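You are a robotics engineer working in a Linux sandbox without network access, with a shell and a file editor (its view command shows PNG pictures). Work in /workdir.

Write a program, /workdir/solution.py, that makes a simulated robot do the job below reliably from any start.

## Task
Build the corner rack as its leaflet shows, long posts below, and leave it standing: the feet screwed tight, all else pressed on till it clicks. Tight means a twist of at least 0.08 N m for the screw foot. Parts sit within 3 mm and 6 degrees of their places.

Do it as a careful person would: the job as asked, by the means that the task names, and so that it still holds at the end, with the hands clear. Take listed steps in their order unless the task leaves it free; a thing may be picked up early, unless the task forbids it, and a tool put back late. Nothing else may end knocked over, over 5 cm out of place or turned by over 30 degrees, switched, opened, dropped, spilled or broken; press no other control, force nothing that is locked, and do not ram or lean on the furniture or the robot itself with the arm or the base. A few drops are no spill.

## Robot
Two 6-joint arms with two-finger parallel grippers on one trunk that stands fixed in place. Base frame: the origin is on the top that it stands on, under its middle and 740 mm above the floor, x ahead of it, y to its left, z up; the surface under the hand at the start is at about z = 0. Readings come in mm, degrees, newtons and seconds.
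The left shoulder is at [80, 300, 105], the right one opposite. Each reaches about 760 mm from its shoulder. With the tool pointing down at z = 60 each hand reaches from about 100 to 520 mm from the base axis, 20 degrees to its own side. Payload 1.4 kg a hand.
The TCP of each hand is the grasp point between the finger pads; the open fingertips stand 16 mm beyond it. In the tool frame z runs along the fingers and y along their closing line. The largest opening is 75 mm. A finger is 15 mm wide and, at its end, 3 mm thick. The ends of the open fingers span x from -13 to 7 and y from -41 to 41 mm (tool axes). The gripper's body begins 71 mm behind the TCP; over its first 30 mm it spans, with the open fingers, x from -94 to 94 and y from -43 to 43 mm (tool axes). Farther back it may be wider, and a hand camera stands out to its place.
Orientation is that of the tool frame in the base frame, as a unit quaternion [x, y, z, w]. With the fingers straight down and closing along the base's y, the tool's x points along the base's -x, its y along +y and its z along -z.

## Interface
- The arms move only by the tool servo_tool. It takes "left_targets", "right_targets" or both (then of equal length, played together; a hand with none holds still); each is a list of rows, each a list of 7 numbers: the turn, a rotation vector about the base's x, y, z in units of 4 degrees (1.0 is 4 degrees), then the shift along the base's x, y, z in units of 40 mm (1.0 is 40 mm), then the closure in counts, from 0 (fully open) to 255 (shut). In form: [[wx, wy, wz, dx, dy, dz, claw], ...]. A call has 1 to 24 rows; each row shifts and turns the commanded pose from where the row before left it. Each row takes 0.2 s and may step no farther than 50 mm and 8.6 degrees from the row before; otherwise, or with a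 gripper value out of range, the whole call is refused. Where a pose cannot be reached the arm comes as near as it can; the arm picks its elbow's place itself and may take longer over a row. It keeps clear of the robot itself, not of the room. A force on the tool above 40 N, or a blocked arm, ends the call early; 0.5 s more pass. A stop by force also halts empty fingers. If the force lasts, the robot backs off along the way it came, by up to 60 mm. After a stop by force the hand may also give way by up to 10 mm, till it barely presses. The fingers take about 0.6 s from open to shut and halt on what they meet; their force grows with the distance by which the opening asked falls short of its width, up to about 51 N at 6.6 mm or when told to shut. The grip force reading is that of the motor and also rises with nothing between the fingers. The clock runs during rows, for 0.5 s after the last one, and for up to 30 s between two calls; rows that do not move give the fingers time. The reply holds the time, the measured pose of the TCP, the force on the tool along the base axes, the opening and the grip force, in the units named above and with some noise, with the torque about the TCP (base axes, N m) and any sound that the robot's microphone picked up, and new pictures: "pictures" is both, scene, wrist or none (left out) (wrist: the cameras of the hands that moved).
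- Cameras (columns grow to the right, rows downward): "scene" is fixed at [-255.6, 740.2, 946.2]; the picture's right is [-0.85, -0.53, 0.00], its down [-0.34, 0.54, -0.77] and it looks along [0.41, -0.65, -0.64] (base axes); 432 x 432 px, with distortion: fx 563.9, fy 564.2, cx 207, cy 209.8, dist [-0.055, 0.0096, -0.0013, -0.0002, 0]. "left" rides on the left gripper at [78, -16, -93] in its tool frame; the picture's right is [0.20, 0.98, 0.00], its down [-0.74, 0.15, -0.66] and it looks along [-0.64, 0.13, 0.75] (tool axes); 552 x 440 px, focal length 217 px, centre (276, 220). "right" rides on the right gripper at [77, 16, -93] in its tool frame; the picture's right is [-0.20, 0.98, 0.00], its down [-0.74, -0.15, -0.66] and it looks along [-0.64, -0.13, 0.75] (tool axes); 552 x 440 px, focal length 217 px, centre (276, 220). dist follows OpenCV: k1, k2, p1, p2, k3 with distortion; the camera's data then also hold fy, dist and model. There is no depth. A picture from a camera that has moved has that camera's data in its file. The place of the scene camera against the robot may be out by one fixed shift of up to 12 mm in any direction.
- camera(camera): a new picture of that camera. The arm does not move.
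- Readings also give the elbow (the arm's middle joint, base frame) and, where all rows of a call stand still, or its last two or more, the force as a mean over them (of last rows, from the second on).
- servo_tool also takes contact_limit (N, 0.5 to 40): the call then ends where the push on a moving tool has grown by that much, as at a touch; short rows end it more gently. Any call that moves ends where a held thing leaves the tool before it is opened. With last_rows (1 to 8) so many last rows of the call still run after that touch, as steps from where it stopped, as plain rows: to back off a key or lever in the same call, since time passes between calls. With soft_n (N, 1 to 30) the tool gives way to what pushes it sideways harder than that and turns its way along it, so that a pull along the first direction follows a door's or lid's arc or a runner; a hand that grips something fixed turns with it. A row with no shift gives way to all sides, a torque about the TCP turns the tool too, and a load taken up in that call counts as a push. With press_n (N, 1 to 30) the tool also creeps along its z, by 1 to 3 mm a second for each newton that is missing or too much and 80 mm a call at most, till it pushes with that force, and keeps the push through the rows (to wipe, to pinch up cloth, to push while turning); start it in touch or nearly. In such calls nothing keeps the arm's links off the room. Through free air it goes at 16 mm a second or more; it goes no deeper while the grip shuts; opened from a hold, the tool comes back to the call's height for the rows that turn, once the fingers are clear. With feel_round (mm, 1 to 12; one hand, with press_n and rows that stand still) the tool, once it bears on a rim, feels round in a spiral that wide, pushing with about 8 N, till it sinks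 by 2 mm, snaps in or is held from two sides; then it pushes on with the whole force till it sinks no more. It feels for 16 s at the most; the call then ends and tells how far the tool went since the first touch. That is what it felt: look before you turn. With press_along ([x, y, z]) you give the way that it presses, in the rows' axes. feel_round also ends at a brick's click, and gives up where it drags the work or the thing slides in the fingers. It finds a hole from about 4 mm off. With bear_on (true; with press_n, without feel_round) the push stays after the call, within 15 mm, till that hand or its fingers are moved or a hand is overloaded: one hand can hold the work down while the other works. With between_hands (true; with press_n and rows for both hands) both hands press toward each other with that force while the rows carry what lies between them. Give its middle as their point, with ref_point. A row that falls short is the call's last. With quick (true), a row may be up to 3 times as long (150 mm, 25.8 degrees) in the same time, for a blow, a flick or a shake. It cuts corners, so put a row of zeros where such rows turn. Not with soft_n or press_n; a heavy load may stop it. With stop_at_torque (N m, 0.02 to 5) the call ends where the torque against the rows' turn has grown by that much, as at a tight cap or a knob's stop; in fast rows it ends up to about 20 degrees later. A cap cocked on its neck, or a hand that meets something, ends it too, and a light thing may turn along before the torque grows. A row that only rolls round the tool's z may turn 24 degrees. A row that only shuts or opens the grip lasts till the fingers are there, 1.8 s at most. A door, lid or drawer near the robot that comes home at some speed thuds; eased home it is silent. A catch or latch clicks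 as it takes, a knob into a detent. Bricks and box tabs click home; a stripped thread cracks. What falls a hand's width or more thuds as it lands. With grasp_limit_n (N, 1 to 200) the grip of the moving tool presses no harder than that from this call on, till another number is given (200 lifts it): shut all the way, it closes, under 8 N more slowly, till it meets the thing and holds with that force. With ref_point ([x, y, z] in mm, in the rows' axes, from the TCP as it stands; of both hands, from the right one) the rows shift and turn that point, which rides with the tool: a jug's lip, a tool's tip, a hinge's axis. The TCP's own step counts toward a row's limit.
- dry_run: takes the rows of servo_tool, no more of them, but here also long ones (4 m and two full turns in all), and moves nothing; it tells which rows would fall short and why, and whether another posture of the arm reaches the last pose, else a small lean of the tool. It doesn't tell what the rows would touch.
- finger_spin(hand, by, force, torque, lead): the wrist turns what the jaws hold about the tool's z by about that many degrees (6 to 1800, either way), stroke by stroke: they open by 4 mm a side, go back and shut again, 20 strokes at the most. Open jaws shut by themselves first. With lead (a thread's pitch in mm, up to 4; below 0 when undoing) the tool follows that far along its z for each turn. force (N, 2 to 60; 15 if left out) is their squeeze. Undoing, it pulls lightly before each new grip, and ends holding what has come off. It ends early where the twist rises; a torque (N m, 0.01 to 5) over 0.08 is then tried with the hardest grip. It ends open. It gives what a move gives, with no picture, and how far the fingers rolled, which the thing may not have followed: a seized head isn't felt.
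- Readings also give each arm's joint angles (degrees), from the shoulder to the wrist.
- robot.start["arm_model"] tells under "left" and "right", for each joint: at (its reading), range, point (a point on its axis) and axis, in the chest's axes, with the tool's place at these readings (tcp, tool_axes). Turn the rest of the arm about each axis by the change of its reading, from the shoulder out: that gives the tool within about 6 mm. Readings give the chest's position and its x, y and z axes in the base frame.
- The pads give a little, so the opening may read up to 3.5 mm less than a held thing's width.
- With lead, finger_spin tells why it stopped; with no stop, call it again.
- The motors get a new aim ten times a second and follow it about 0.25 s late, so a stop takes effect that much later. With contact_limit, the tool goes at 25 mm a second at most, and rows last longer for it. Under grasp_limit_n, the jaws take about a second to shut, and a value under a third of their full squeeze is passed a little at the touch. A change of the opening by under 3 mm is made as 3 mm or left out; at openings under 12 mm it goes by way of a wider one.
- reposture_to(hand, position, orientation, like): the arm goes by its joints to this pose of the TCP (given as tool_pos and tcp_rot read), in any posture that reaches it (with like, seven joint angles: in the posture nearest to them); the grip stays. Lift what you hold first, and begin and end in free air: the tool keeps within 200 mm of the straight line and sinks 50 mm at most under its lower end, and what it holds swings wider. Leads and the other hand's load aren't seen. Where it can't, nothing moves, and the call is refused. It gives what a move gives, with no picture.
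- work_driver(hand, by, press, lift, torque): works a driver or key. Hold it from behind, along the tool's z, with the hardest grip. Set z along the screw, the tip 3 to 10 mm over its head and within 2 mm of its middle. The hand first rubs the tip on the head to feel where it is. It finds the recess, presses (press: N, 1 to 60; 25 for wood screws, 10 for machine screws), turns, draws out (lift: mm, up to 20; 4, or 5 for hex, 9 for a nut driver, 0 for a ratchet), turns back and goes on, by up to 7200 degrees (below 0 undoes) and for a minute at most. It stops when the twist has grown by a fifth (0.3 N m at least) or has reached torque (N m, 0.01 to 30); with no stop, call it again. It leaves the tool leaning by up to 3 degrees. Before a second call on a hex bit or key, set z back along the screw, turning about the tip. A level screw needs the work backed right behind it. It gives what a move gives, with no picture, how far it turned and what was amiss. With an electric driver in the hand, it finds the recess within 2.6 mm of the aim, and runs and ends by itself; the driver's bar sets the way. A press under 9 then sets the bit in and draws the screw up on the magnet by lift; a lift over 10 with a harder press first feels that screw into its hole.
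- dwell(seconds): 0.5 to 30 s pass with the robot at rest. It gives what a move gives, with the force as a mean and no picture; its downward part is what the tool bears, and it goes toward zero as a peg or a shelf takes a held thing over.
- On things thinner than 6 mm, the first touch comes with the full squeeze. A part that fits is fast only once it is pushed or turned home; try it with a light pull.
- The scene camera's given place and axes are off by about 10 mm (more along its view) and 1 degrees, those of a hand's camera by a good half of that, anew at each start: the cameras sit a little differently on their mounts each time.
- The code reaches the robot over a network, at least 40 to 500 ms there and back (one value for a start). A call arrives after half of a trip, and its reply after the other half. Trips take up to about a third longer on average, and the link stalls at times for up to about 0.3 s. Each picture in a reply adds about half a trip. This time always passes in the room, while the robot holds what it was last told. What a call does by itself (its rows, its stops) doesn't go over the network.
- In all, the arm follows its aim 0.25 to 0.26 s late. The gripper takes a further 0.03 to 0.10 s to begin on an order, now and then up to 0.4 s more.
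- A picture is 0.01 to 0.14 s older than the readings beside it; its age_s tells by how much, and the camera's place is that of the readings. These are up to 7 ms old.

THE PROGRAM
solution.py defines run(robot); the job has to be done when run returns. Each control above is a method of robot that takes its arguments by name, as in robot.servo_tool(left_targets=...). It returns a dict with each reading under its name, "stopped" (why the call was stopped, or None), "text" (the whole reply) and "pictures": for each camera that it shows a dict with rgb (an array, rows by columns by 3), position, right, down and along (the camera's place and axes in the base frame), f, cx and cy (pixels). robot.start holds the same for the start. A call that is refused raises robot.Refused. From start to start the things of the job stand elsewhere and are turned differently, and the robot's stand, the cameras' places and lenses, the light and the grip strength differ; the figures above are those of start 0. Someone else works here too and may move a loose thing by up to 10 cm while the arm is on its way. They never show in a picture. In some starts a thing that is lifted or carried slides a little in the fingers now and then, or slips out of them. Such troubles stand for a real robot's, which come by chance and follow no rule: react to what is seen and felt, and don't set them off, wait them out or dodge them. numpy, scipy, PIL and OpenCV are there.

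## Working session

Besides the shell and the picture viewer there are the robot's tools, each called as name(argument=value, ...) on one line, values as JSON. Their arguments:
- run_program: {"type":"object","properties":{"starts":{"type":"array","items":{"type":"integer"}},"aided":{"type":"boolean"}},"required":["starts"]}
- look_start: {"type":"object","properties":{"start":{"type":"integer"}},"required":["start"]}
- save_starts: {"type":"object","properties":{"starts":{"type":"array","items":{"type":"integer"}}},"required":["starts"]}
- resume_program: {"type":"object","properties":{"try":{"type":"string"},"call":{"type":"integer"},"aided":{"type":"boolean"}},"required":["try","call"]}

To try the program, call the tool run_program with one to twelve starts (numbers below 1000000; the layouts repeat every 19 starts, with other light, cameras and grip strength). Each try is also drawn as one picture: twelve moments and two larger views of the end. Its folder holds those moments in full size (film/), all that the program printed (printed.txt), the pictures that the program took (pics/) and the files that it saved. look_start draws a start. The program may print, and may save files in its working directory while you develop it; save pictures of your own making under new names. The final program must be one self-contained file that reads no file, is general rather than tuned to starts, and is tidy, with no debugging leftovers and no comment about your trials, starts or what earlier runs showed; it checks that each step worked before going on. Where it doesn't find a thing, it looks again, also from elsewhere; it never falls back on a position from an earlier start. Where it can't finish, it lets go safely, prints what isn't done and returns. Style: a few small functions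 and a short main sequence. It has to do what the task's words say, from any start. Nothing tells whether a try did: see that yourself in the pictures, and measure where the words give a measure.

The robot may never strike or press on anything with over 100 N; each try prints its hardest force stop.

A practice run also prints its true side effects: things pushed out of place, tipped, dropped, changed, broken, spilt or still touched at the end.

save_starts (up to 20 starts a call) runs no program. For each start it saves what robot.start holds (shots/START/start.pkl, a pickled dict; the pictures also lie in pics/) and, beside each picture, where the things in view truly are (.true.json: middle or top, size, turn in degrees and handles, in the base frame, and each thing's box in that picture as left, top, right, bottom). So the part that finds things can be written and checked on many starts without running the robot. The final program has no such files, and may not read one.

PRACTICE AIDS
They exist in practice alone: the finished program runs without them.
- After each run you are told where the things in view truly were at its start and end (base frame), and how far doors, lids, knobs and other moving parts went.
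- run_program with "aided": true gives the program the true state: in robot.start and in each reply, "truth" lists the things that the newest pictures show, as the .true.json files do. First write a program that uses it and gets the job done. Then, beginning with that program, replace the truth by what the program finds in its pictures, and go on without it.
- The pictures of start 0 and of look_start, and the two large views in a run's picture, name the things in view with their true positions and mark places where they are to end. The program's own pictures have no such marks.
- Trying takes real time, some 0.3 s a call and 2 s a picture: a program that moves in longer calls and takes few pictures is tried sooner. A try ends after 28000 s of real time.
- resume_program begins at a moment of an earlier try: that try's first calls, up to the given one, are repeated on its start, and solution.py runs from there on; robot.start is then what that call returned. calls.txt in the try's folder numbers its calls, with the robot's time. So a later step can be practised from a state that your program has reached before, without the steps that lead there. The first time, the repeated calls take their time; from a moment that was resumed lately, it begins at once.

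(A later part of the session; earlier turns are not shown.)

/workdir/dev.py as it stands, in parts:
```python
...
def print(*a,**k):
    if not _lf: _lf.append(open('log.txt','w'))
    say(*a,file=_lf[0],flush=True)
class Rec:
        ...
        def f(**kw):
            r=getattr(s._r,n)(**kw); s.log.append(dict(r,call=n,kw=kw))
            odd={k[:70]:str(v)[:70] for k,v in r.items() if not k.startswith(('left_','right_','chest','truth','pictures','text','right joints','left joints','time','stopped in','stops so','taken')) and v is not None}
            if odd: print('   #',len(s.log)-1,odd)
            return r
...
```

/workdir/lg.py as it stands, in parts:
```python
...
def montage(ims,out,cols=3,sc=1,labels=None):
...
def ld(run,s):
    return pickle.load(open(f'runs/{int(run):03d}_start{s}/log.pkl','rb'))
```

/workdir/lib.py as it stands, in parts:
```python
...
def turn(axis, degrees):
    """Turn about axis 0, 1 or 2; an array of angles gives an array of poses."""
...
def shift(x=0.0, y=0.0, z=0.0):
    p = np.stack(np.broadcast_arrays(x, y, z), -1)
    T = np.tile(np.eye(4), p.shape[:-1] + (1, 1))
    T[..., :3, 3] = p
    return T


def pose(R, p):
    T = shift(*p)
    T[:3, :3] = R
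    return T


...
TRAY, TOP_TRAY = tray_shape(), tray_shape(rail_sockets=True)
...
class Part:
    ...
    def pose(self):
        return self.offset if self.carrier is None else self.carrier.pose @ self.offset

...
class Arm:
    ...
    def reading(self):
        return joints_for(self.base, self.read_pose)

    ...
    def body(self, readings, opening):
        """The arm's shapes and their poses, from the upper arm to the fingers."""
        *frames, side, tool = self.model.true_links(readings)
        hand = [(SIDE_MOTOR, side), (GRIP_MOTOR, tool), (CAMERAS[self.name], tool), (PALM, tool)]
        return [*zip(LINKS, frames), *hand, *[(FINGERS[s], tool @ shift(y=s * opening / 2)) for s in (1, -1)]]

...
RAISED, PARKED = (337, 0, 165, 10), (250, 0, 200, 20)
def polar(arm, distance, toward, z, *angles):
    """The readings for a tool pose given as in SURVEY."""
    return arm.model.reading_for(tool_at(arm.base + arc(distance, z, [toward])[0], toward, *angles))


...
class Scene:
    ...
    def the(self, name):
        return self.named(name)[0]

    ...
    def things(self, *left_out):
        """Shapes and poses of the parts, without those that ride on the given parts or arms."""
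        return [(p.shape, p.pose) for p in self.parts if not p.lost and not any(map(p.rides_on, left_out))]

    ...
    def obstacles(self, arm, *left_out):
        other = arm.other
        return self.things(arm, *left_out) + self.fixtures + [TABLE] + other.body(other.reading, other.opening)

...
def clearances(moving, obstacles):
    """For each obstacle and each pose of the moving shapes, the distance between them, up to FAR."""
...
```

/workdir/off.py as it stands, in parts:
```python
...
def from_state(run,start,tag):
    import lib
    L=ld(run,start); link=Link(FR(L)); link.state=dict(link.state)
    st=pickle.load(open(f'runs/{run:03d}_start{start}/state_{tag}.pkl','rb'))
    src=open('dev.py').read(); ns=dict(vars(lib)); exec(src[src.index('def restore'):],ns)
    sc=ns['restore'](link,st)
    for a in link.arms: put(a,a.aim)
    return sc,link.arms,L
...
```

```bash
cd /workdir; for s in 10 12; do echo "=== $s"; grep -v 'measure grey tray q0.[6-9]' runs/030_start$s/log.txt | cut -c1-230 | tail -n 90; done
```

```text
=== 10
   site 320 -40 225 7.2 20.1 [(0.9, 32.1), (2.8, inf), (1.5, 31.2), (inf, 10.3), (inf, 10.3), (4.9, 10.2)]
   relocate finial right [ 363.5 -206.3   10.6] [160.6 -59.1  10.5] [17.2 15.2 14.2 15.  12.5 14.9 15.8 13.2 11.3 12.7]
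   measure finial q0.88 h14 [-0.   0.1  0.1 -0.8  0.8  0. ]
   gripped finial at 29.8 of 31.3 [ 0.1  0.   0.1 -0.2 -0.5 -0. ]
   measure finial q0.82 h51 [ 0.8  1.4  0.2  0.7 -0.1  0.1]
      down 12.0 [ 0.4 -0.2  0.1  0.2  1.4 15.2] [0.6, -0.4, 0.2]
   measure finial q0.86 h49 [ -0.4   0.2 -14.9  -2.    8.5   0. ]
   relocate finial right [ 225.6 -207.1   10.5] [188.5   2.1  10.5] [12.4 13.  11.6 11.8 17.1 19.4 10.8 12.1  9.7 10.3]
   measure finial q0.95 h59 [-0.  -0.3  2.1  0.6  0.9 -0. ]
   gripped finial at 29.7 of 31.1 [-0.2  0.3 -0.1 -0.   0.1 -0.2]
   measure finial q0.73 h48 [ 0.9 -0.9  0.1  0.2 -0.4 -1.2]
      down 6.0 [ 0.3 -0.3  0.3  0.3  0.1  9.2] [1.1, 1.2, 0.5]
   measure finial q0.63 h37 [ 0.3  0.1  1.1  0.5  0.8 -0. ]
   handover 1.2367229808718558 1.2378698732945037 [291.5  39.6 202.5] [ 0.5  0.9 -0.1] 2.3429285692245294
   gripped grey tray at 26.6 of 27.2 [ 0.3  0.2 -0.1 -0.6 -0.1  0.3]
   measure grey tray q0.49 h198 [ 0.3 -0.5 -0.1 -0.1 -3.   0.3]
   gripped grey tray at 2.1 of 2.5 [-0.2  0.  -0.3 -0.3  0.9 -0.7]
      down 12.0 [-0.1 -0.3  0.   0.7 -1.  15.7] [0.5, -1.0, 0.3]
MARK 3 call 439
STEP 4 long post call 439 t 923.2
== long post right [ 415.5 -259.9   58.6] 0.7 tilt 28
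   measure long post q0.80 h84 [-0.2  1.3  0.2  5.8 -0.4  0.1]
   gripped long post at 12.8 of 14.0 [ 0.1 -0.1 -0.3  0.5  0.2  1.4]
   together long post [(0, 'r', 0.93, 115), (0, 'l', 0.87, 78), (1, 'r', 0.87, 103), (1, 'l', 0.71, 345)]
       [ 0.1  5.4  0.  -4.7 -0.4  3.   0.2  0.2  0.2 -2.3  0.8 -0.7  0.1 -0.3 -0.7  2.1 -2.1  1.5] 5.5
      down -4.0 [ 0.1 -0.3 -0.1  1.9  0.4 -0. ] [2.2, 2.2, 4.9]
   press long post left 3.9 tilt 20 6.649280397372868
   measure long post q0.82 h80 [-0.5 -0.1 -0.3  4.  -0.7  0. ]
   gripped long post at 12.6 of 14.0 [-0.1  0.1  0.1 -0.5 -0.   1.4]
   # 490 {'heard': 'snap'}
      push 14 True [ 0.4  0.6 -0.1 -1.4  0.4 -4.6] [-2.0, 1.2, 11.0] 3.9
MARK 4 call 497
STEP 5 long post call 497 t 1019.9
== long post right [ 414.6 -315.9   58.5] 0.7 tilt 20
   measure long post q0.80 h75 [ 0.  -0.6  0.1  0.8 -0.1 -0. ]
   gripped long post at 12.8 of 14.0 [ 0.1 -0.1 -0.3 -0.1 -0.2 -0.5]
   together long post [(0, 'r', 0.74, 84), (0, 'l', 0.79, 59), (1, 'r', 0.73, 284), (1, 'l', 0.64, 306)]
       [-0.5  1.8  0.2 -0.8 -0.3  1.4 -0.1 -0.1  0.  -1.9  1.7 -0.   0.3 -1.3  0.4 -0.3 -0.5  1. ] 4.4
      down -4.0 [ 0.3 -0.1 -0.  -0.3 -0.1  0.1] [3.0, 1.4, 5.8]
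   # 538 {'heard': 'snap'}
      push 14 True [-0.  -0.2  0.9 -2.4  1.  -2.9] [-0.5, -0.1, 14.8] 5.3
MARK 5 call 545
STEP 6 long post call 545 t 1090.0
== long post right [ 413.8 -371.9   58.5] 0.6 tilt 20
   measure long post q0.84 h79 [-0.1 -0.5  0.2  0.9 -0.  -0. ]
   gripped long post at 12.8 of 14.0 [-0.1 -0.1 -0.1  0.3  0.1  0.1]
   together long post [(0, 'r', 0.63, 69), (0, 'l', 0.78, 58), (1, 'r', 0.8, 401), (1, 'l', 0.8, 364)]
       [-0.1  0.6  0.1  0.4 -0.  -1.  -0.2  0.3  1.1  0.4  1.1  0.5  0.2  0.1 -0.7  1.3  0.5 -0.7] 2.1
      down -4.0 [ 0.1 -0.  -0.3  0.1 -0.6  0.7] [0.9, 1.6, 4.9]
   # 583 {'heard': 'snap'}
      push 14 True [ 0.  -0.3  0.8 -1.  -1.4 -2.7] [0.1, -0.2, 15.8] 4.9
MARK 6 call 590
STEP 7 pink tray call 590 t 1154.4
== pink tray right [259.5 170.4  15. ] 1.6 tilt 24
   measure pink tray q0.83 h407 [-0.1  0.1  0.1 -0.7 -0.2  0.2]
   gripped pink tray at 2.1 of 2.5 [ 0.2 -0.2 -0.   0.5  0.5  0.1]
   together pink tray [(0, 'r', 0.29, 126), (0, 'l', 0.77, 390), (1, 'r', 0.34, 101), (1, 'l', 0.45, 73)]
       [-0.  10.3 -0.  -1.5 -0.   3.8  1.   0.3 -3.  -2.5 -8.4  0.  -0.4  0.7  0.3 -0.7 -0.6 -1.7] 6.6
      down 14.0 [ 0.4 -0.6  0.2  0.1  0.5 17.4] [2.4, 0.6, 3.2]
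   together pink tray [(0, 'r', 0.76, 270), (0, 'l', 0.78, 391), (1, 'r', 0.3, 84), (1, 'l', 0.49, 72)]
       [ 0.2  1.2  0.4  2.8 -0.1  0.8  2.4  0.4 -0.6 -1.6 -8.2  0.8  0.5  0.4  0.5  0.3 -0.1 -0.5] 9.5
      down 14.0 [ 0.2 -0.7 -0.1  0.7  0.7 18.6] [-0.5, -1.1, 5.7]
   together pink tray [(0, 'r', 0.75, 261), (0, 'l', 0.69, 352), (1, 'r', 0.41, 125), (1, 'l', 0.48, 57)]
       [ -0.1   0.   -0.3  -0.3  -0.2  -0.2 -11.4  -3.6  -1.6  -1.8   0.5  -1.4   0.2   0.5  -0.1  -0.2   0.1  -1.3] 58.5
      down 12.0 [ 0.4  0.1  0.  -0.4  1.1 16.5] [1.6, 0.9, 6.5]
   together pink tray [(0, 'r', 0.78, 277), (0, 'l', 0.68, 346), (1, 'r', 0.45, 115), (1, 'l', 0.42, 75)]
       [-0.3 -0.3  0.2 -0.5  0.3  0.5  6.2  2.1  1.  -0.1 -1.4 -0.2  0.1  0.1  0.4  1.1 -1.  -0.5] 25.4
      down 14.0 [ 0.4 -0.1 -0.2  0.   0.6 17.1] [0.4, 0.4, 1.6]
the pink tray does not go into its socket; trying again
   measure pink tray q0.66 h207 [-2.1  1.6 -0.2 -0.5 -1.4 -2.7]
      down 12.0 [ 0.2 -0.3 -0.2  0.5  1.  15.3] [0.3, 0.5, -0.1]
   measure pink tray q0.76 h369 [ 0.2  0.1  0.5  0.9 -0.5  0.4]
Traceback (most recent call last):
  File "solution.py", line 2087, in run
    try: experiment(robot)
         ~~~~~~~~~~^^^^^^^
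  File "solution.py", line 2128, in experiment
    print('STEP',k,step[0],'call',len(robot.log)-1,'t',x.link.state['time']); persist(sc,*step[1:]); x.mark(k)
                                                                              ~~~~~~~^^^^^^^^^^^^^^
  File "solution.py", line 2032, in persist
    take_stock(scene, suspects[0].middle)
    ~~~~~~~~~~^^^^^^^^^^^^^^^^^^^^^^^^^^^
  File "solution.py", line 1543, in take_stock
    shots, block = look_over(scene, [], near), scene.the("block")
                   ~~~~~~~~~^^^^^^^^^^^^^^^^^
  File "solution.py", line 1492, in look_over
    patch = patches[np.argmax(patches.sum(1) / (100 + norm(poor - near)) ** 2)]
            ~~~~~~~^^^^^^^^^^^^^^^^^^^^^^^^^^^^^^^^^^^^^^^^^^^^^^^^^^^^^^^^^^^^
IndexError: index 332 is out of bounds for axis 0 with size 1

=== 12
MARK stock call 2
STEP 0 foot call 2 t 4.3
   measure foot q0.65 h43 [ 0.5  0.3  0.3  0.1  0.3 -0. ]
   gripped foot at 26.5 of 27.2 [-0.2 -0.  -0.  -0.1 -0.2  0.6]
   together foot [(0, 'r', 0.61, 39), (0, 'l', 0.73, 22), (1, 'r', 0.81, 167), (1, 'l', 0.88, 373)]
       [-0.8 -1.4 -0.   1.1 -0.2 -0.4 -0.1 -0.6  0.2  1.6  3.  -0.8  0.9  0.8  0.3  1.3 -1.2 -3.3] 11.0
      down 6.0 [ 0.1 -0.1 -0.3 -0.1 -1.3 10.3] [1.5, 1.2, 4.3]
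       2160 0.14 1.3 [-2.6 -0.7 -5.2]
       2175 0.2 1.63 [-2.5 -0.5 -4.5]
       2190 0.29 1.98 [-2.6  0.6 -4.9]
MARK 0 call 104
STEP 1 foot call 104 t 214.7
   relocate grey tray right [371.8 -62.2  15. ] [397.5 -49.3  15. ] [7.2 7.3 6.6 7.5]
   gripped grey tray at 26.5 of 27.2 [-0.1 -0.1  0.1  0.   0.1  0.2]
      down -2.0 [ 0.1  0.  -0.1 -0.5  0.3  1.6] [5.4, 2.0, 1.4]
the right arm finds no free way; trying again
the right arm finds no free way; trying again
the right arm finds no free way; trying again
Traceback (most recent call last):
  File "solution.py", line 2087, in run
    try: experiment(robot)
         ~~~~~~~~~~^^^^^^^
  File "solution.py", line 2128, in experiment
    print('STEP',k,step[0],'call',len(robot.log)-1,'t',x.link.state['time']); persist(sc,*step[1:]); x.mark(k)
                                                                              ~~~~~~~^^^^^^^^^^^^^^
  File "solution.py", line 2032, in persist
    take_stock(scene, suspects[0].middle)
    ~~~~~~~~~~^^^^^^^^^^^^^^^^^^^^^^^^^^^
  File "solution.py", line 1543, in take_stock
    shots, block = look_over(scene, [], near), scene.the("block")
                   ~~~~~~~~~^^^^^^^^^^^^^^^^^
  File "solution.py", line 1492, in look_over
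    patch = patches[np.argmax(patches.sum(1) / (100 + norm(poor - near)) ** 2)]
            ~~~~~~~^^^^^^^^^^^^^^^^^^^^^^^^^^^^^^^^^^^^^^^^^^^^^^^^^^^^^^^^^^^^
IndexError: index 403 is out of bounds for axis 0 with size 1
```

```bash
cd /workdir; cat lg.py | head -40; cat > seq.py <<'E'
# usage: seq.py run start from to
import sys; from lg import *; import numpy as np
np.set_printoptions(precision=1,suppress=True,linewidth=200)
run,st,a,b=map(int,sys.argv[1:5]); L=ld(run,st)
for k in range(a,min(b+1,len(L))):
    r=L[k]; kw=r['kw']
    if r['call']=='camera': print(k,'camera',kw['camera']); continue
    h='left' if 'left_targets' in kw else 'right'; rows=np.array(kw.get(h+'_targets',[[0]*7]))
    o='right' if h=='left' else 'left'
    print(k,h[0],len(rows),rows[:,3:6].sum(0)*40,int(rows[-1,6]),'pos',np.array(r[h+'_tool_pos']),'F',np.array(r[h+'_ft_force']),'w',r[h+'_gripper_width'],'| oF',np.array(r[o+'_ft_force']),np.array(r[o+'_tool_pos']))
E
python3 seq.py 30 7 240 266; head -40 runs/030_start0/log.txt | cut -c1-250 | grep -v 'measure grey tray q0.[6-9]'; grep -n -m1 -B12 'out of reach' runs/030_start0/log.txt | cut -c1-250
```

```text
import pickle,sys,numpy as np
from PIL import Image, ImageDraw
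def load(run):
    import glob
    return pickle.load(open(glob.glob(f'runs/{int(run):03d}_*/log.pkl')[0],'rb'))
def montage(ims,out,cols=3,sc=1,labels=None):
    ims=[Image.fromarray(np.ascontiguousarray(i)) for i in ims]
    ims=[i.resize((int(i.width*sc),int(i.height*sc)),Image.LANCZOS) for i in ims]
    w=max(i.width for i in ims);h=max(i.height for i in ims)
    W=Image.new('RGB',(w*cols,h*((len(ims)+cols-1)//cols)))
    for k,i in enumerate(ims):
        if labels: ImageDraw.Draw(i).text((3,3),str(labels[k]),fill=(255,255,0))
        W.paste(i,(w*(k%cols),h*(k//cols)))
    W.save(out)
def ld(run,s):
    return pickle.load(open(f'runs/{int(run):03d}_start{s}/log.pkl','rb'))
240 r 9 [ -46.7 -178.1 -120.1] 115 pos [ 266.2 -477.2   80.1] F [0.7 0.8 2. ] w 41.5 | oF [-0.3  0.  -0.5] [310.7 296.7 200.8]
241 camera right
242 r 5 [ -3.4  -0.7 -20.5] 115 pos [ 261.7 -477.9   59.7] F [0.8 1.1 0.6] w 41.5 | oF [1.  0.5 0.1] [310.7 296.8 200.8]
243 r 4 [  1.1  -0.2 -18.1] 115 pos [ 262.8 -478.2   41. ] F [0.  0.9 0.3] w 41.5 | oF [0.6 0.9 0.4] [310.6 296.8 200.8]
244 r 6 [0. 0. 0.] 255 pos [ 262.8 -478.5   40.6] F [-0.2  0.9  0.4] w 26.0 | oF [-0.2 -0.1 -0.5] [310.6 296.8 200.9]
245 r 5 [ 0.3  0.1 28. ] 255 pos [ 262.9 -478.3   64.6] F [-0.5 -0.9 -0.7] w 26.0 | oF [ 0.6  0.3 -0.5] [310.6 296.8 200.9]
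246 r 3 [-0.  0.  4.] 255 pos [ 263.7 -478.6   69.5] F [ 1.  -0.5 -1. ] w 26.0 | oF [0.1 0.5 0.2] [310.6 296.8 200.9]
247 l 19 [ -80.7 -430.3 -116.8] 241 pos [ 233.3 -131.7   90.7] F [ 3.1 -2.6  0.8] w 4.3 | oF [ 0.6 -0.2 -1.5] [ 263.7 -478.6   69.6]
248 camera left
249 l 5 [ -3.4   0.4 -29.9] 241 pos [ 227.8 -131.9   58.6] F [-0.2  2.5  2.7] w 4.3 | oF [ 0.5 -1.1 -0.5] [ 263.7 -478.7   69.6]
250 l 3 [2.4 0.  1.9] 241 pos [ 228.6 -130.9   57.6] F [-0.5  1.5 -0.7] w 4.3 | oF [ 0.4 -0.1 -1.5] [ 263.8 -478.6   69.7]
251 l 3 [ 1.6 -0.9  2.9] 241 pos [ 230.  -131.9   59.3] F [-0.8  1.3  1. ] w 4.3 | oF [ 0.8  0.9 -0.4] [ 263.8 -478.7   69.7]
252 l 14 [-22.4  52.2 -77.3] 241 pos [ 226.5 -129.4   52.9] F [-0.6  2.   8.8] w 3.7 | oF [-0.1 -0.8 -1.4] [ 263.8 -478.7   69.8]
253 r 11 [  8.6 263.4   8.3] 255 pos [ 271.6 -217.7   79.1] F [-3.5 -2.9 -0.6] w 26.0 | oF [-0.8  1.8 10.2] [ 226.9 -129.3   52.8]
254 camera right
255 camera left
256 r 4 [-1.4  4.1 -8.9] 255 pos [ 271.  -213.4   70.3] F [ 1.9 -0.5  0.6] w 26.0 | oF [-0.8  2.2 10.2] [ 226.8 -129.3   52.8]
257 r 3 [-0.8 -0.2 -4.2] 255 pos [ 270.7 -213.1   67.4] F [2.2 0.1 0.1] w 26.0 | oF [-0.3  1.5 10. ] [ 226.9 -129.3   52.8]
258 r 2 [-0.5 -0.5 -1.3] 255 pos [ 269.1 -213.4   64.8] F [2.2 0.5 0.9] w 26.0 | oF [-1.   1.7 11.4] [ 226.8 -129.3   52.8]
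259 r 2 [ 1.1 -0.2  1.3] 255 pos [ 269.  -213.8   65.1] F [-2.3 -1.3 -1.3] w 26.0 | oF [-0.2  2.1 10.8] [ 226.8 -129.3   52.8]
260 r 2 [1.2 0.2 1. ] 255 pos [ 270.6 -213.3   67.4] F [-1.2 -1.  -1.6] w 26.0 | oF [-0.2  1.  11. ] [ 226.9 -129.3   52.8]
261 r 2 [-0.4 -0.3 -1.3] 255 pos [ 270.4 -213.6   66.1] F [-1.6 -0.9 -0.9] w 26.0 | oF [-0.4  1.7 11. ] [ 226.8 -129.3   52.8]
262 r 3 [-0.2 -0.  -3. ] 255 pos [ 270.2 -213.9   63.9] F [0.3 0.5 0.7] w 26.0 | oF [-0.8  1.2 11.2] [ 226.8 -129.3   52.8]
263 r 3 [-0.  0. -2.] 255 pos [ 269.9 -214.9   62. ] F [ 0.  -0.9  0.2] w 26.0 | oF [-0.1 -0.4  1.3] [ 229.2 -134.1   60.9]
264 l 2 [0. 0. 0.] 241 pos [ 228.6 -132.1   58.3] F [ 0.7 -0.1  0.1] w 4.3 | oF [0.1 0.4 0. ] [ 269.9 -214.8   62. ]
265 l 3 [-5.1 12.4 11.9] 241 pos [ 221.9 -118.2   64. ] F [ 1.2 -1.8  0.4] w 4.3 | oF [ 0.8 -0.1 -0.4] [ 269.9 -214.8   62. ]
266 r 12 [  -7.9 -264.     6.3] 255 pos [ 264.8 -477.9   72.3] F [ 2.5 -0.5  1.7] w 26.0 | oF [ 0.4 -0.9  0.3] [ 221.8 -117.9   64.7]
MARK stock call 2
STEP 0 foot call 2 t 4.6
   measure foot q0.78 h56 [ 0.7  0.2  0.1  0.5 -0.4 -0.1]
   gripped foot at 26.6 of 27.2 [ 0.  -0.1  0.   1.   0.2  0.6]
   together foot [(0, 'r', 0.66, 52), (0, 'l', 0.0, 0), (1, 'r', 0.96, 276), (1, 'l', 0.75, 268)]
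       [ 0.2 -1.7 -0.  -0.9 -0.1  1.6 -0.3 -0.2  0.4  2.   2.7  0.5  0.   0.   0.   0.   0.   0. ] 0.9
      down 4.0 [ 0.  -0.3  0.  -0.4  0.5  7.8] [0.7, -0.1, 3.2]
       2175 0.14 1.1 [-0.1 -0.1 -1.8]
       2190 0.24 1.51 [-0.9  0.8 -1.9]
MARK 0 call 89
STEP 1 foot call 89 t 224.7
   relocate grey tray right [ 407.3 -133.2   15. ] [ 295.  -151.2   15. ] [7.8 7.8 7.8 8.  7.9]
   gripped grey tray at 26.6 of 27.2 [-0.1  0.  -0.1  0.4  0.  -0.1]
      down -4.0 [-0.  -0.1  0.2  0.4  0.6  0. ] [0.3, -0.2, 2.1]
   measure foot q0.75 h55 [ 0.5  0.6  0.1  0.2 -1.3 -0. ]
   gripped foot at 26.0 of 27.2 [ 0.   0.   0.1 -0.  -0.3 -0.4]
   together foot [(0, 'r', 0.69, 53), (0, 'l', 0.72, 42), (1, 'r', 0.91, 218), (1, 'l', 0.85, 138)]
       [ 0.3 -0.5 -0.  -1.3 -0.2  0.7 -0.2 -0.1  0.2  0.2  0.3 -0.4  0.9  0.6 -0.1  0.9 -0.1 -5.7] 10.1
      down 6.0 [ 0.2  0.1 -0.2  0.5 -0.5 10.6] [1.3, 1.1, 5.4]
       2175 0.23 0.98 [ 2.1  1.  -4.9]
MARK 1 call 233
STEP 2 foot call 233 t 558.2
   measure foot q0.63 h46 [-1.2 -0.7  0.  -1.1 -0.4 -0.1]
   gripped foot at 26.6 of 27.2 [ 0.  -0.1 -0.   0.3  0.5  1. ]
   together foot [(0, 'r', 0.56, 47), (0, 'l', 0.72, 48), (1, 'r', 0.93, 222), (1, 'l', 0.86, 201)]
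       [ 0.2 -0.1  0.   0.1 -0.3 -0.6  0.1 -0.4  0.4  0.2  0.5 -0.6  0.   1.  -0.4 -1.3  0.3 -2.9] 4.4
56-   # 286 {'the right upper arm leant on something, up to 8 N': ''}
57-   # 288 {'the right upper arm leant on something, up to 6 N': ''}
58-   # 289 {'the right upper arm leant on something, up to 6 N': ''}
59-   # 291 {'the right upper arm leant on something, up to 7 N': ''}
60-   # 292 {'the right upper arm leant on something, up to 5 N': ''}
61-   measure grey tray q0.87 h148 [-0.  -0.   0.1 -0.1  0.2  0.1]
62-   # 295 {'the right upper arm leant on something, up to 12 N': ''}
63-   # 303 {'the right upper arm leant on something, up to 7 N': ''}
64-   # 309 {'the right upper arm leant on something, up to 8 N': ''}
65-       2175 0.16 1.27 [-1.  -2.4 -4. ]
66-   # 310 {'the right upper arm leant on something, up to 6 N': ''}
67-       2190 0.3 2.42 [-0.9 -1.8 -4.2]
68:   # 314 {'left hand out of reach, approached as far as the arm can': 'row 4 (row 4: the arm would meet the other arm; short by 8.0 mm and 1.'}
```

View /workdir/runs/030_start0/film.png

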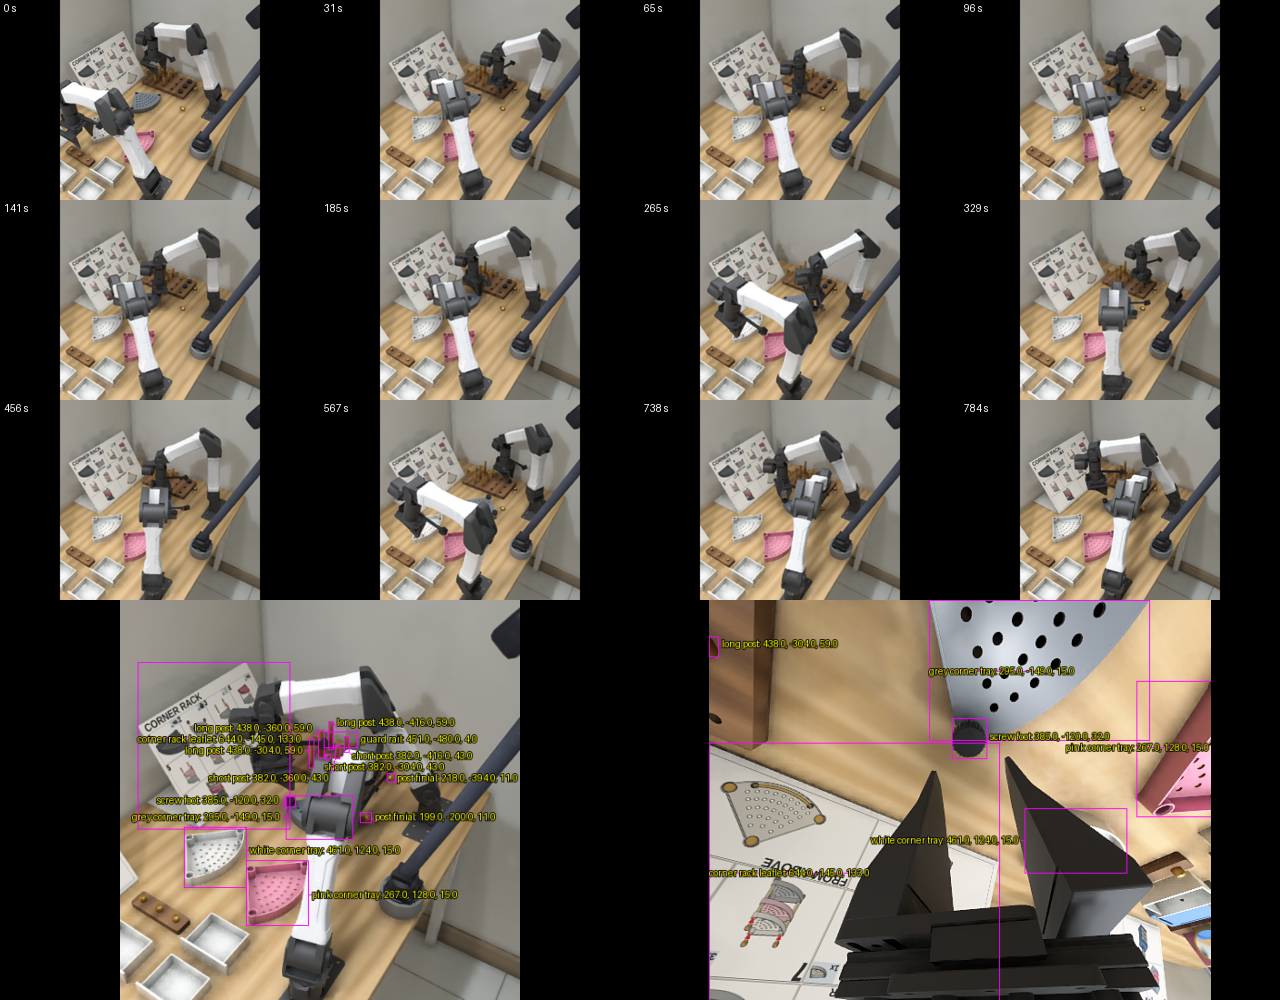

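```bash
cd /workdir; cat > t3.py <<'E'
from off import *
import sys
run,st,tag=int(sys.argv[1]),int(sys.argv[2]),sys.argv[3]
sc,(L_,R_),L=from_state(run,st,tag)
names=['upper','fore','wrist','side','motor','cam','palm','f+','f-']
for k in map(int,sys.argv[4:]):
    while 'left_tool_pos' not in L[k]: k-=1
    L_.link.state=L[k]
    A=L_.body(L_.reading[None],L_.opening); B=R_.body(R_.reading,R_.opening)
    C=np.array([clearances([a],B)[:,0] for a in A]); 
    print(k,L_.reading,R_.reading,[(names[i],names[j],round(C[i,j],1)) for i,j in zip(*np.nonzero(C<24))])
    print('   ',[ (kk,v) for kk,v in L[k].items() if 'reach' in kk or 'leant' in kk])
E
python3 t3.py 30 0 1 270 286 295 310 313 314 316 318 320 324; python3 seq.py 30 0 309 320
```

```text
270 [-74.9  29.8  86.6  37.4 -13.3  19.3] [ 34.3  21.7  96.6  61.4  -2.6 -98.2] [('side', 'upper', np.float64(12.4)), ('side', 'fore', np.float64(8.6))]
    []
286 [-74.9  29.5  86.9  37.4 -12.9  19.2] [ 34.8  22.2  95.6  62.5  -2.2 -97.8] [('side', 'upper', np.float64(11.6)), ('side', 'fore', np.float64(8.2)), ('palm', 'f+', np.float64(19.5))]
    [('the right upper arm leant on something, up to 8 N', '')]
295 [-74.9  29.5  86.8  37.5 -12.8  19.2] [28.3 33.2 79.2 67.5 -2.2 -0.8] [('side', 'upper', np.float64(-2.1)), ('side', 'fore', np.float64(15.5)), ('palm', 'cam', np.float64(18.0))]
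    [('the right upper arm leant on something, up to 12 N', '')]
310 [-75.   29.6  86.9  37.5 -13.1  19.2] [ 29.9  32.5  80.2  67.   -2.3 -16. ] [('side', 'upper', np.float64(-2.6)), ('side', 'fore', np.float64(13.0))]
    [('the right upper arm leant on something, up to 6 N', '')]
313 [-75.   29.5  86.9  37.5 -13.1  19.2] [ 29.8  32.   74.1  74.   -2.5 -16.3] [('side', 'upper', np.float64(-1.4)), ('side', 'fore', np.float64(15.3))]
    []
314 [-74.9  29.6  86.5  37.7 -13.5  19.2] [ 29.8  31.9  74.2  73.9  -2.6 -16.3] [('side', 'upper', np.float64(-2.2)), ('side', 'fore', np.float64(15.6))]
    [('left hand out of reach, approached as far as the arm can', 'row 4 (row 4: the arm would meet the other arm; short by 8.0 mm and 1.0 degrees)')]
316 [-74.9  29.6  86.5  37.7 -13.5  19.2] [ 29.8  31.9  74.1  73.9  -2.5 -16.3] [('side', 'upper', np.float64(-2.3)), ('side', 'fore', np.float64(15.5))]
    [('right hand out of reach, approached as far as the arm can', 'row 1 (row 1: the arm would meet the other arm; short by 9.0 mm and 0.0 degrees)')]
318 [-74.9  29.5  86.5  37.7 -13.5  19.2] [ 29.7  31.8  70.2  77.9  -2.6 -16.3] [('side', 'upper', np.float64(-2.0)), ('side', 'fore', np.float64(15.8))]
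    []
320 [-74.9  29.6  86.4  37.8 -13.5  19.2] [ 29.7  31.8  70.1  78.   -2.6 -16.4] [('side', 'upper', np.float64(-2.1)), ('side', 'fore', np.float64(15.7))]
    [('left hand out of reach, approached as far as the arm can', 'row 1 (row 1: the arm would meet the other arm; short by 9.0 mm and 0.0 degrees)')]
324 [-74.9  29.6  86.4  37.8 -13.5  19.2] [ 29.7  31.9  70.   78.   -2.5 -16.3] [('side', 'upper', np.float64(-2.2)), ('side', 'fore', np.float64(15.7))]
    [('right hand out of reach, approached as far as the arm can', 'row 1 (row 1: the arm would meet the other arm; short by 9.0 mm and 0.0 degrees)')]
309 r 2 [ 0.9 -0.2  0.4] 255 pos [ 383.3 -121.    47.4] F [-3.1 -1.4  0.2] w 26.6 | oF [-0.3  1.2 10.5] [ 229.7 -132.    52.1]
310 r 2 [ 0.8 -0.3  0.4] 255 pos [ 383.5 -120.4   47.5] F [-4.  -1.8 -0.1] w 26.9 | oF [-0.6  1.6 11. ] [ 229.6 -132.1   52.1]
311 r 2 [-1.  -2.5  2.7] 255 pos [ 383.5 -120.5   47.7] F [0.7 1.4 1.7] w 26.9 | oF [-0.3  1.7  9.7] [ 229.6 -132.    52.2]
312 r 3 [0. 0. 0.] 116 pos [ 383.4 -120.5   47.7] F [1.4 1.9 0.8] w 40.9 | oF [-0.1  1.8  8.2] [ 229.6 -132.1   52.2]
313 r 5 [ 0.4  0.2 35.8] 116 pos [ 383.1 -120.7   78.1] F [-4.  -1.  -1.7] w 40.9 | oF [-0.1  0.4  9.1] [ 229.6 -132.    52.2]
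314 l 5 [ 13.6 -24.9  40.6] 241 pos [ 231.3 -132.5   54.3] F [0.1 3.2 1.3] w 5.0 | oF [-1.5  0.4 -0.5] [ 383.2 -120.6   78.3]
315 r 2 [0. 0. 0.] 116 pos [ 383.3 -120.6   78.3] F [-0.4  0.6 -0.3] w 40.9 | oF [-0.7  2.6  1.8] [ 231.3 -132.5   54.3]
316 r 3 [ 0.2 -0.  18. ] 116 pos [ 383.3 -120.6   78.4] F [-0.1  1.  -0.9] w 40.9 | oF [-0.2  2.7  1.2] [ 231.3 -132.5   54.3]
317 r 2 [0. 0. 0.] 116 pos [ 383.3 -120.6   78.4] F [-0.1  0.  -0.9] w 40.9 | oF [-0.7  1.8  1.3] [ 231.3 -132.5   54.3]
318 r 3 [ 0.2 -0.  18. ] 116 pos [ 383.1 -121.1   96.4] F [-0.7  0.8 -0.5] w 40.9 | oF [-1.   3.5  0.1] [ 231.3 -132.5   54.4]
319 l 2 [ 0.  -0.   0.1] 241 pos [ 231.3 -132.5   54.4] F [-0.4  2.4  0.7] w 5.0 | oF [-0.3 -0.1 -1.5] [ 383.2 -121.1   96.4]
320 l 3 [-6.1  6.3 15.7] 241 pos [ 231.3 -132.5   54.4] F [-0.8  1.1  1.4] w 5.0 | oF [-0.6 -0.2 -0.7] [ 383.2 -121.1   96.5]
```

```bash
cd /workdir; python3 seq.py 30 12 118 141; cat > t4.py <<'E'
from off import *
sc,(Lf,R),L=from_state(30,12,'0')
k=141
while 'left_tool_pos' not in L[k]: k-=1
R.link.state=L[k]; R.aim=R.reading
tr=sc.the('grey tray'); tr.pose=shift(396,-51,15)@turn(2,-123+90)@turn(0,180)@shift(*-TRAY.middle)
names=['fore','wrist','side','motor','cam','palm','f+','f-']
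obs=sc.obstacles(R); 
print(R.reading,R.pose[:3,3],R.opening)
for q in (R.reading,polar(R,*PARKED)):
  C=np.array([clearances([a],obs)[:,0] for a in R.body(q[None],R.opening)[1:]])
  print([(names[i],j,round(C[i,j],1)) for i,j in zip(*np.nonzero(C<20))],len(sc.things()))
print([f[0].pieces[0].min(0) for f in sc.fixtures[:3]])
E
python3 t4.py
```

```text
118 r 3 [2.1 1.8 3.2] 255 pos [ 335.6 -141.7   80.9] F [-0.1 -0.1 -1.6] w 26.5 | oF [ 0.4 -0.2 -0.3] [312.2 299.7 195.3]
119 r 24 [ 60.2 150.4  16.6] 255 pos [398.    9.2 101.5] F [3.7 2.  0.9] w 26.5 | oF [ 1.4 -0.7  0.4] [312.  299.8 195.4]
120 r 9 [ 67.8   3.8 -19.4] 255 pos [465.5  13.6  80.2] F [-3.5 -2.1 -1.4] w 26.5 | oF [ 0.7  0.  -0.6] [312.  299.8 195.5]
121 camera right
122 r 3 [ 0.4 -1.3 -7.8] 255 pos [466.2  12.2  73.6] F [-3.9 -1.6 -2.1] w 26.5 | oF [-0.1  0.1 -0.6] [312.  299.8 195.5]
123 r 3 [2.5 1.7 3.5] 255 pos [469.3  13.6  72.9] F [ 0.6 -0.1 -0.6] w 26.5 | oF [ 0.3  0.2 -0.6] [312.  299.9 195.5]
124 r 3 [-0.6  0.3  4.2] 255 pos [469.6  14.3  76.1] F [1.4 0.7 0. ] w 26.5 | oF [ 0.4 -0.3  0.3] [312.  299.9 195.5]
125 r 3 [-0.8 -0.3 -3. ] 255 pos [468.8  14.2  73. ] F [ 3.4  2.  -0.8] w 26.5 | oF [-0.2 -0.9 -1.3] [312.  299.9 195.5]
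126 r 3 [ 0.  -0.2 -2.9] 255 pos [467.8  13.5  69.1] F [ 2.9  0.9 -0.3] w 26.5 | oF [ 0.4 -0.7  0. ] [312.  299.9 195.6]
127 r 2 [ 0.1  0.  -2. ] 255 pos [467.9  13.8  69. ] F [ 1.1  0.  -0.2] w 26.5 | oF [-0.5 -0.4 -1. ] [312.  299.9 195.6]
128 r 2 [ 0.1  0.  -2. ] 255 pos [467.9  13.9  66.9] F [3.2 1.4 0. ] w 26.5 | oF [-0.2 -0.9  0. ] [312.  299.9 195.6]
129 r 2 [ 0.1  0.  -2. ] 255 pos [468.   13.8  64.6] F [2.5 1.7 0.1] w 26.5 | oF [-0.3 -0.8 -1.4] [312.  299.9 195.6]
130 r 3 [ 0.1  0.  -2. ] 255 pos [467.9  13.8  62.1] F [ 3.3  2.7 -0.7] w 26.5 | oF [ 0.7  0.  -0.4] [312.  299.9 195.6]
131 r 3 [ 0.1  0.  -2. ] 255 pos [467.8  13.9  59.9] F [ 2.7  2.2 -0.4] w 26.5 | oF [ 0.6 -0.1 -0.7] [312.  299.9 195.7]
132 r 3 [ 0.1  0.  -2. ] 255 pos [467.8  14.   59.5] F [ 0.   0.9 -0.3] w 26.5 | oF [ 0.6  0.1 -1.4] [312.  299.9 195.7]
133 r 3 [ 0.1  0.  -2. ] 255 pos [468.1  14.2  57.8] F [ 2.8  1.7 -0.3] w 26.5 | oF [-0.1 -1.  -0.2] [312.  299.9 195.7]
134 r 3 [ 0.1  0.  -2. ] 255 pos [468.3  14.2  57.7] F [5.4 2.  1.4] w 26.5 | oF [ 0.5 -0.5 -0.2] [312.  300.  195.7]
135 r 2 [-2.3 -1.1 -4.6] 255 pos [467.9  13.8  57.3] F [0.3 1.  1. ] w 26.5 | oF [ 0.3 -0.5 -0.8] [312.  300.  195.7]
136 r 3 [0. 0. 0.] 115 pos [467.7  13.9  57.3] F [1.9 1.1 0.5] w 41.4 | oF [ 0.6 -0.3  0.7] [312.  300.  195.7]
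137 r 5 [ 1.5 -8.  35.4] 115 pos [466.3   6.5  88.3] F [-2.5 -0.1 -1.6] w 41.4 | oF [ 0.4  0.1 -0.6] [312.  300.  195.8]
138 camera right
139 r 2 [-3.5  0.3 -4.8] 115 pos [464.    5.6  83.6] F [3.1 2.  1.4] w 41.4 | oF [ 0.4 -0.4 -0.6] [312.  300.  195.8]
140 r 3 [ 0.6 -4.1 17.5] 115 pos [463.7   2.5 100.8] F [-2.2 -0.1 -1.5] w 41.4 | oF [0.2 0.4 0.4] [312.  300.  195.8]
141 r 23 [-155.2 -301.8   98.6] 115 pos [ 307.9 -299.4  203.1] F [1.3 0.3 1.1] w 41.4 | oF [-0.2  0.5 -0.9] [312.2 300.3 196.1]
[ -0.4 -13.8  98.9  72.2  -1.2  -1.3] [ 306.2 -300.   198.8] 41.4
[] 17
[] 17
[array([-300., -900.,    0.]), array([ 553., -316.,    0.]), array([130. , 286.5,   0. ])]
```

```bash
cd /workdir; cat > tr.py <<'E'
# usage: tr.py run start from to name...   truth of named things at camera calls
import sys; from lg import *
run,st,a,b=map(int,sys.argv[1:5]); L=ld(run,st); last=None
for k in range(a,min(b+1,len(L))):
    t=[t for t in L[k].get('truth') or [] if any(n in t['name'] for n in sys.argv[5:])]
    s=' | '.join('%s %.1f,%.1f,%.1f y%.0f t%.0f'%(x['name'][:5],*x['centre'],x['yaw'],x['tilt']) for x in t)
    if L[k]['call']=='camera' and s!=last: print(k,L[k]['kw']['camera'],s); last=s
E
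python3 tr.py 30 10 590 697 pink grey; python3 - <<'E'
from lg import *
L=ld(30,10); ks=[k for k in range(590,650) if L[k]['call']=='camera'][:6]
montage([list(L[k]['pictures'].values())[0]['rgb'][::-1,::-1] for k in ks],'m.png',3,1,[f"{k} {L[k]['kw']['camera']}" for k in ks])
E
```

```text
593 right grey  325.0,-35.0,31.0 y-45 t0 | pink  260.0,170.0,15.0 y-92 t0
607 right grey  326.0,-52.0,31.0 y-40 t0 | pink  324.0,-34.0,162.0 y-44 t10
627 right grey  326.0,-61.0,31.0 y-42 t0 | pink  323.0,-49.0,163.0 y-48 t1
644 right grey  326.0,-61.0,31.0 y-42 t0 | pink  322.0,-60.0,168.0 y-48 t3
667 right grey  326.0,-62.0,31.0 y-41 t0 | pink  314.0,-38.0,165.0 y-50 t8
679 right grey  326.0,-62.0,31.0 y-41 t0 | pink  260.0,167.0,37.0 y-91 t3
696 right grey  326.0,-62.0,31.0 y-41 t0 | pink  261.0,169.0,15.0 y-91 t0
```

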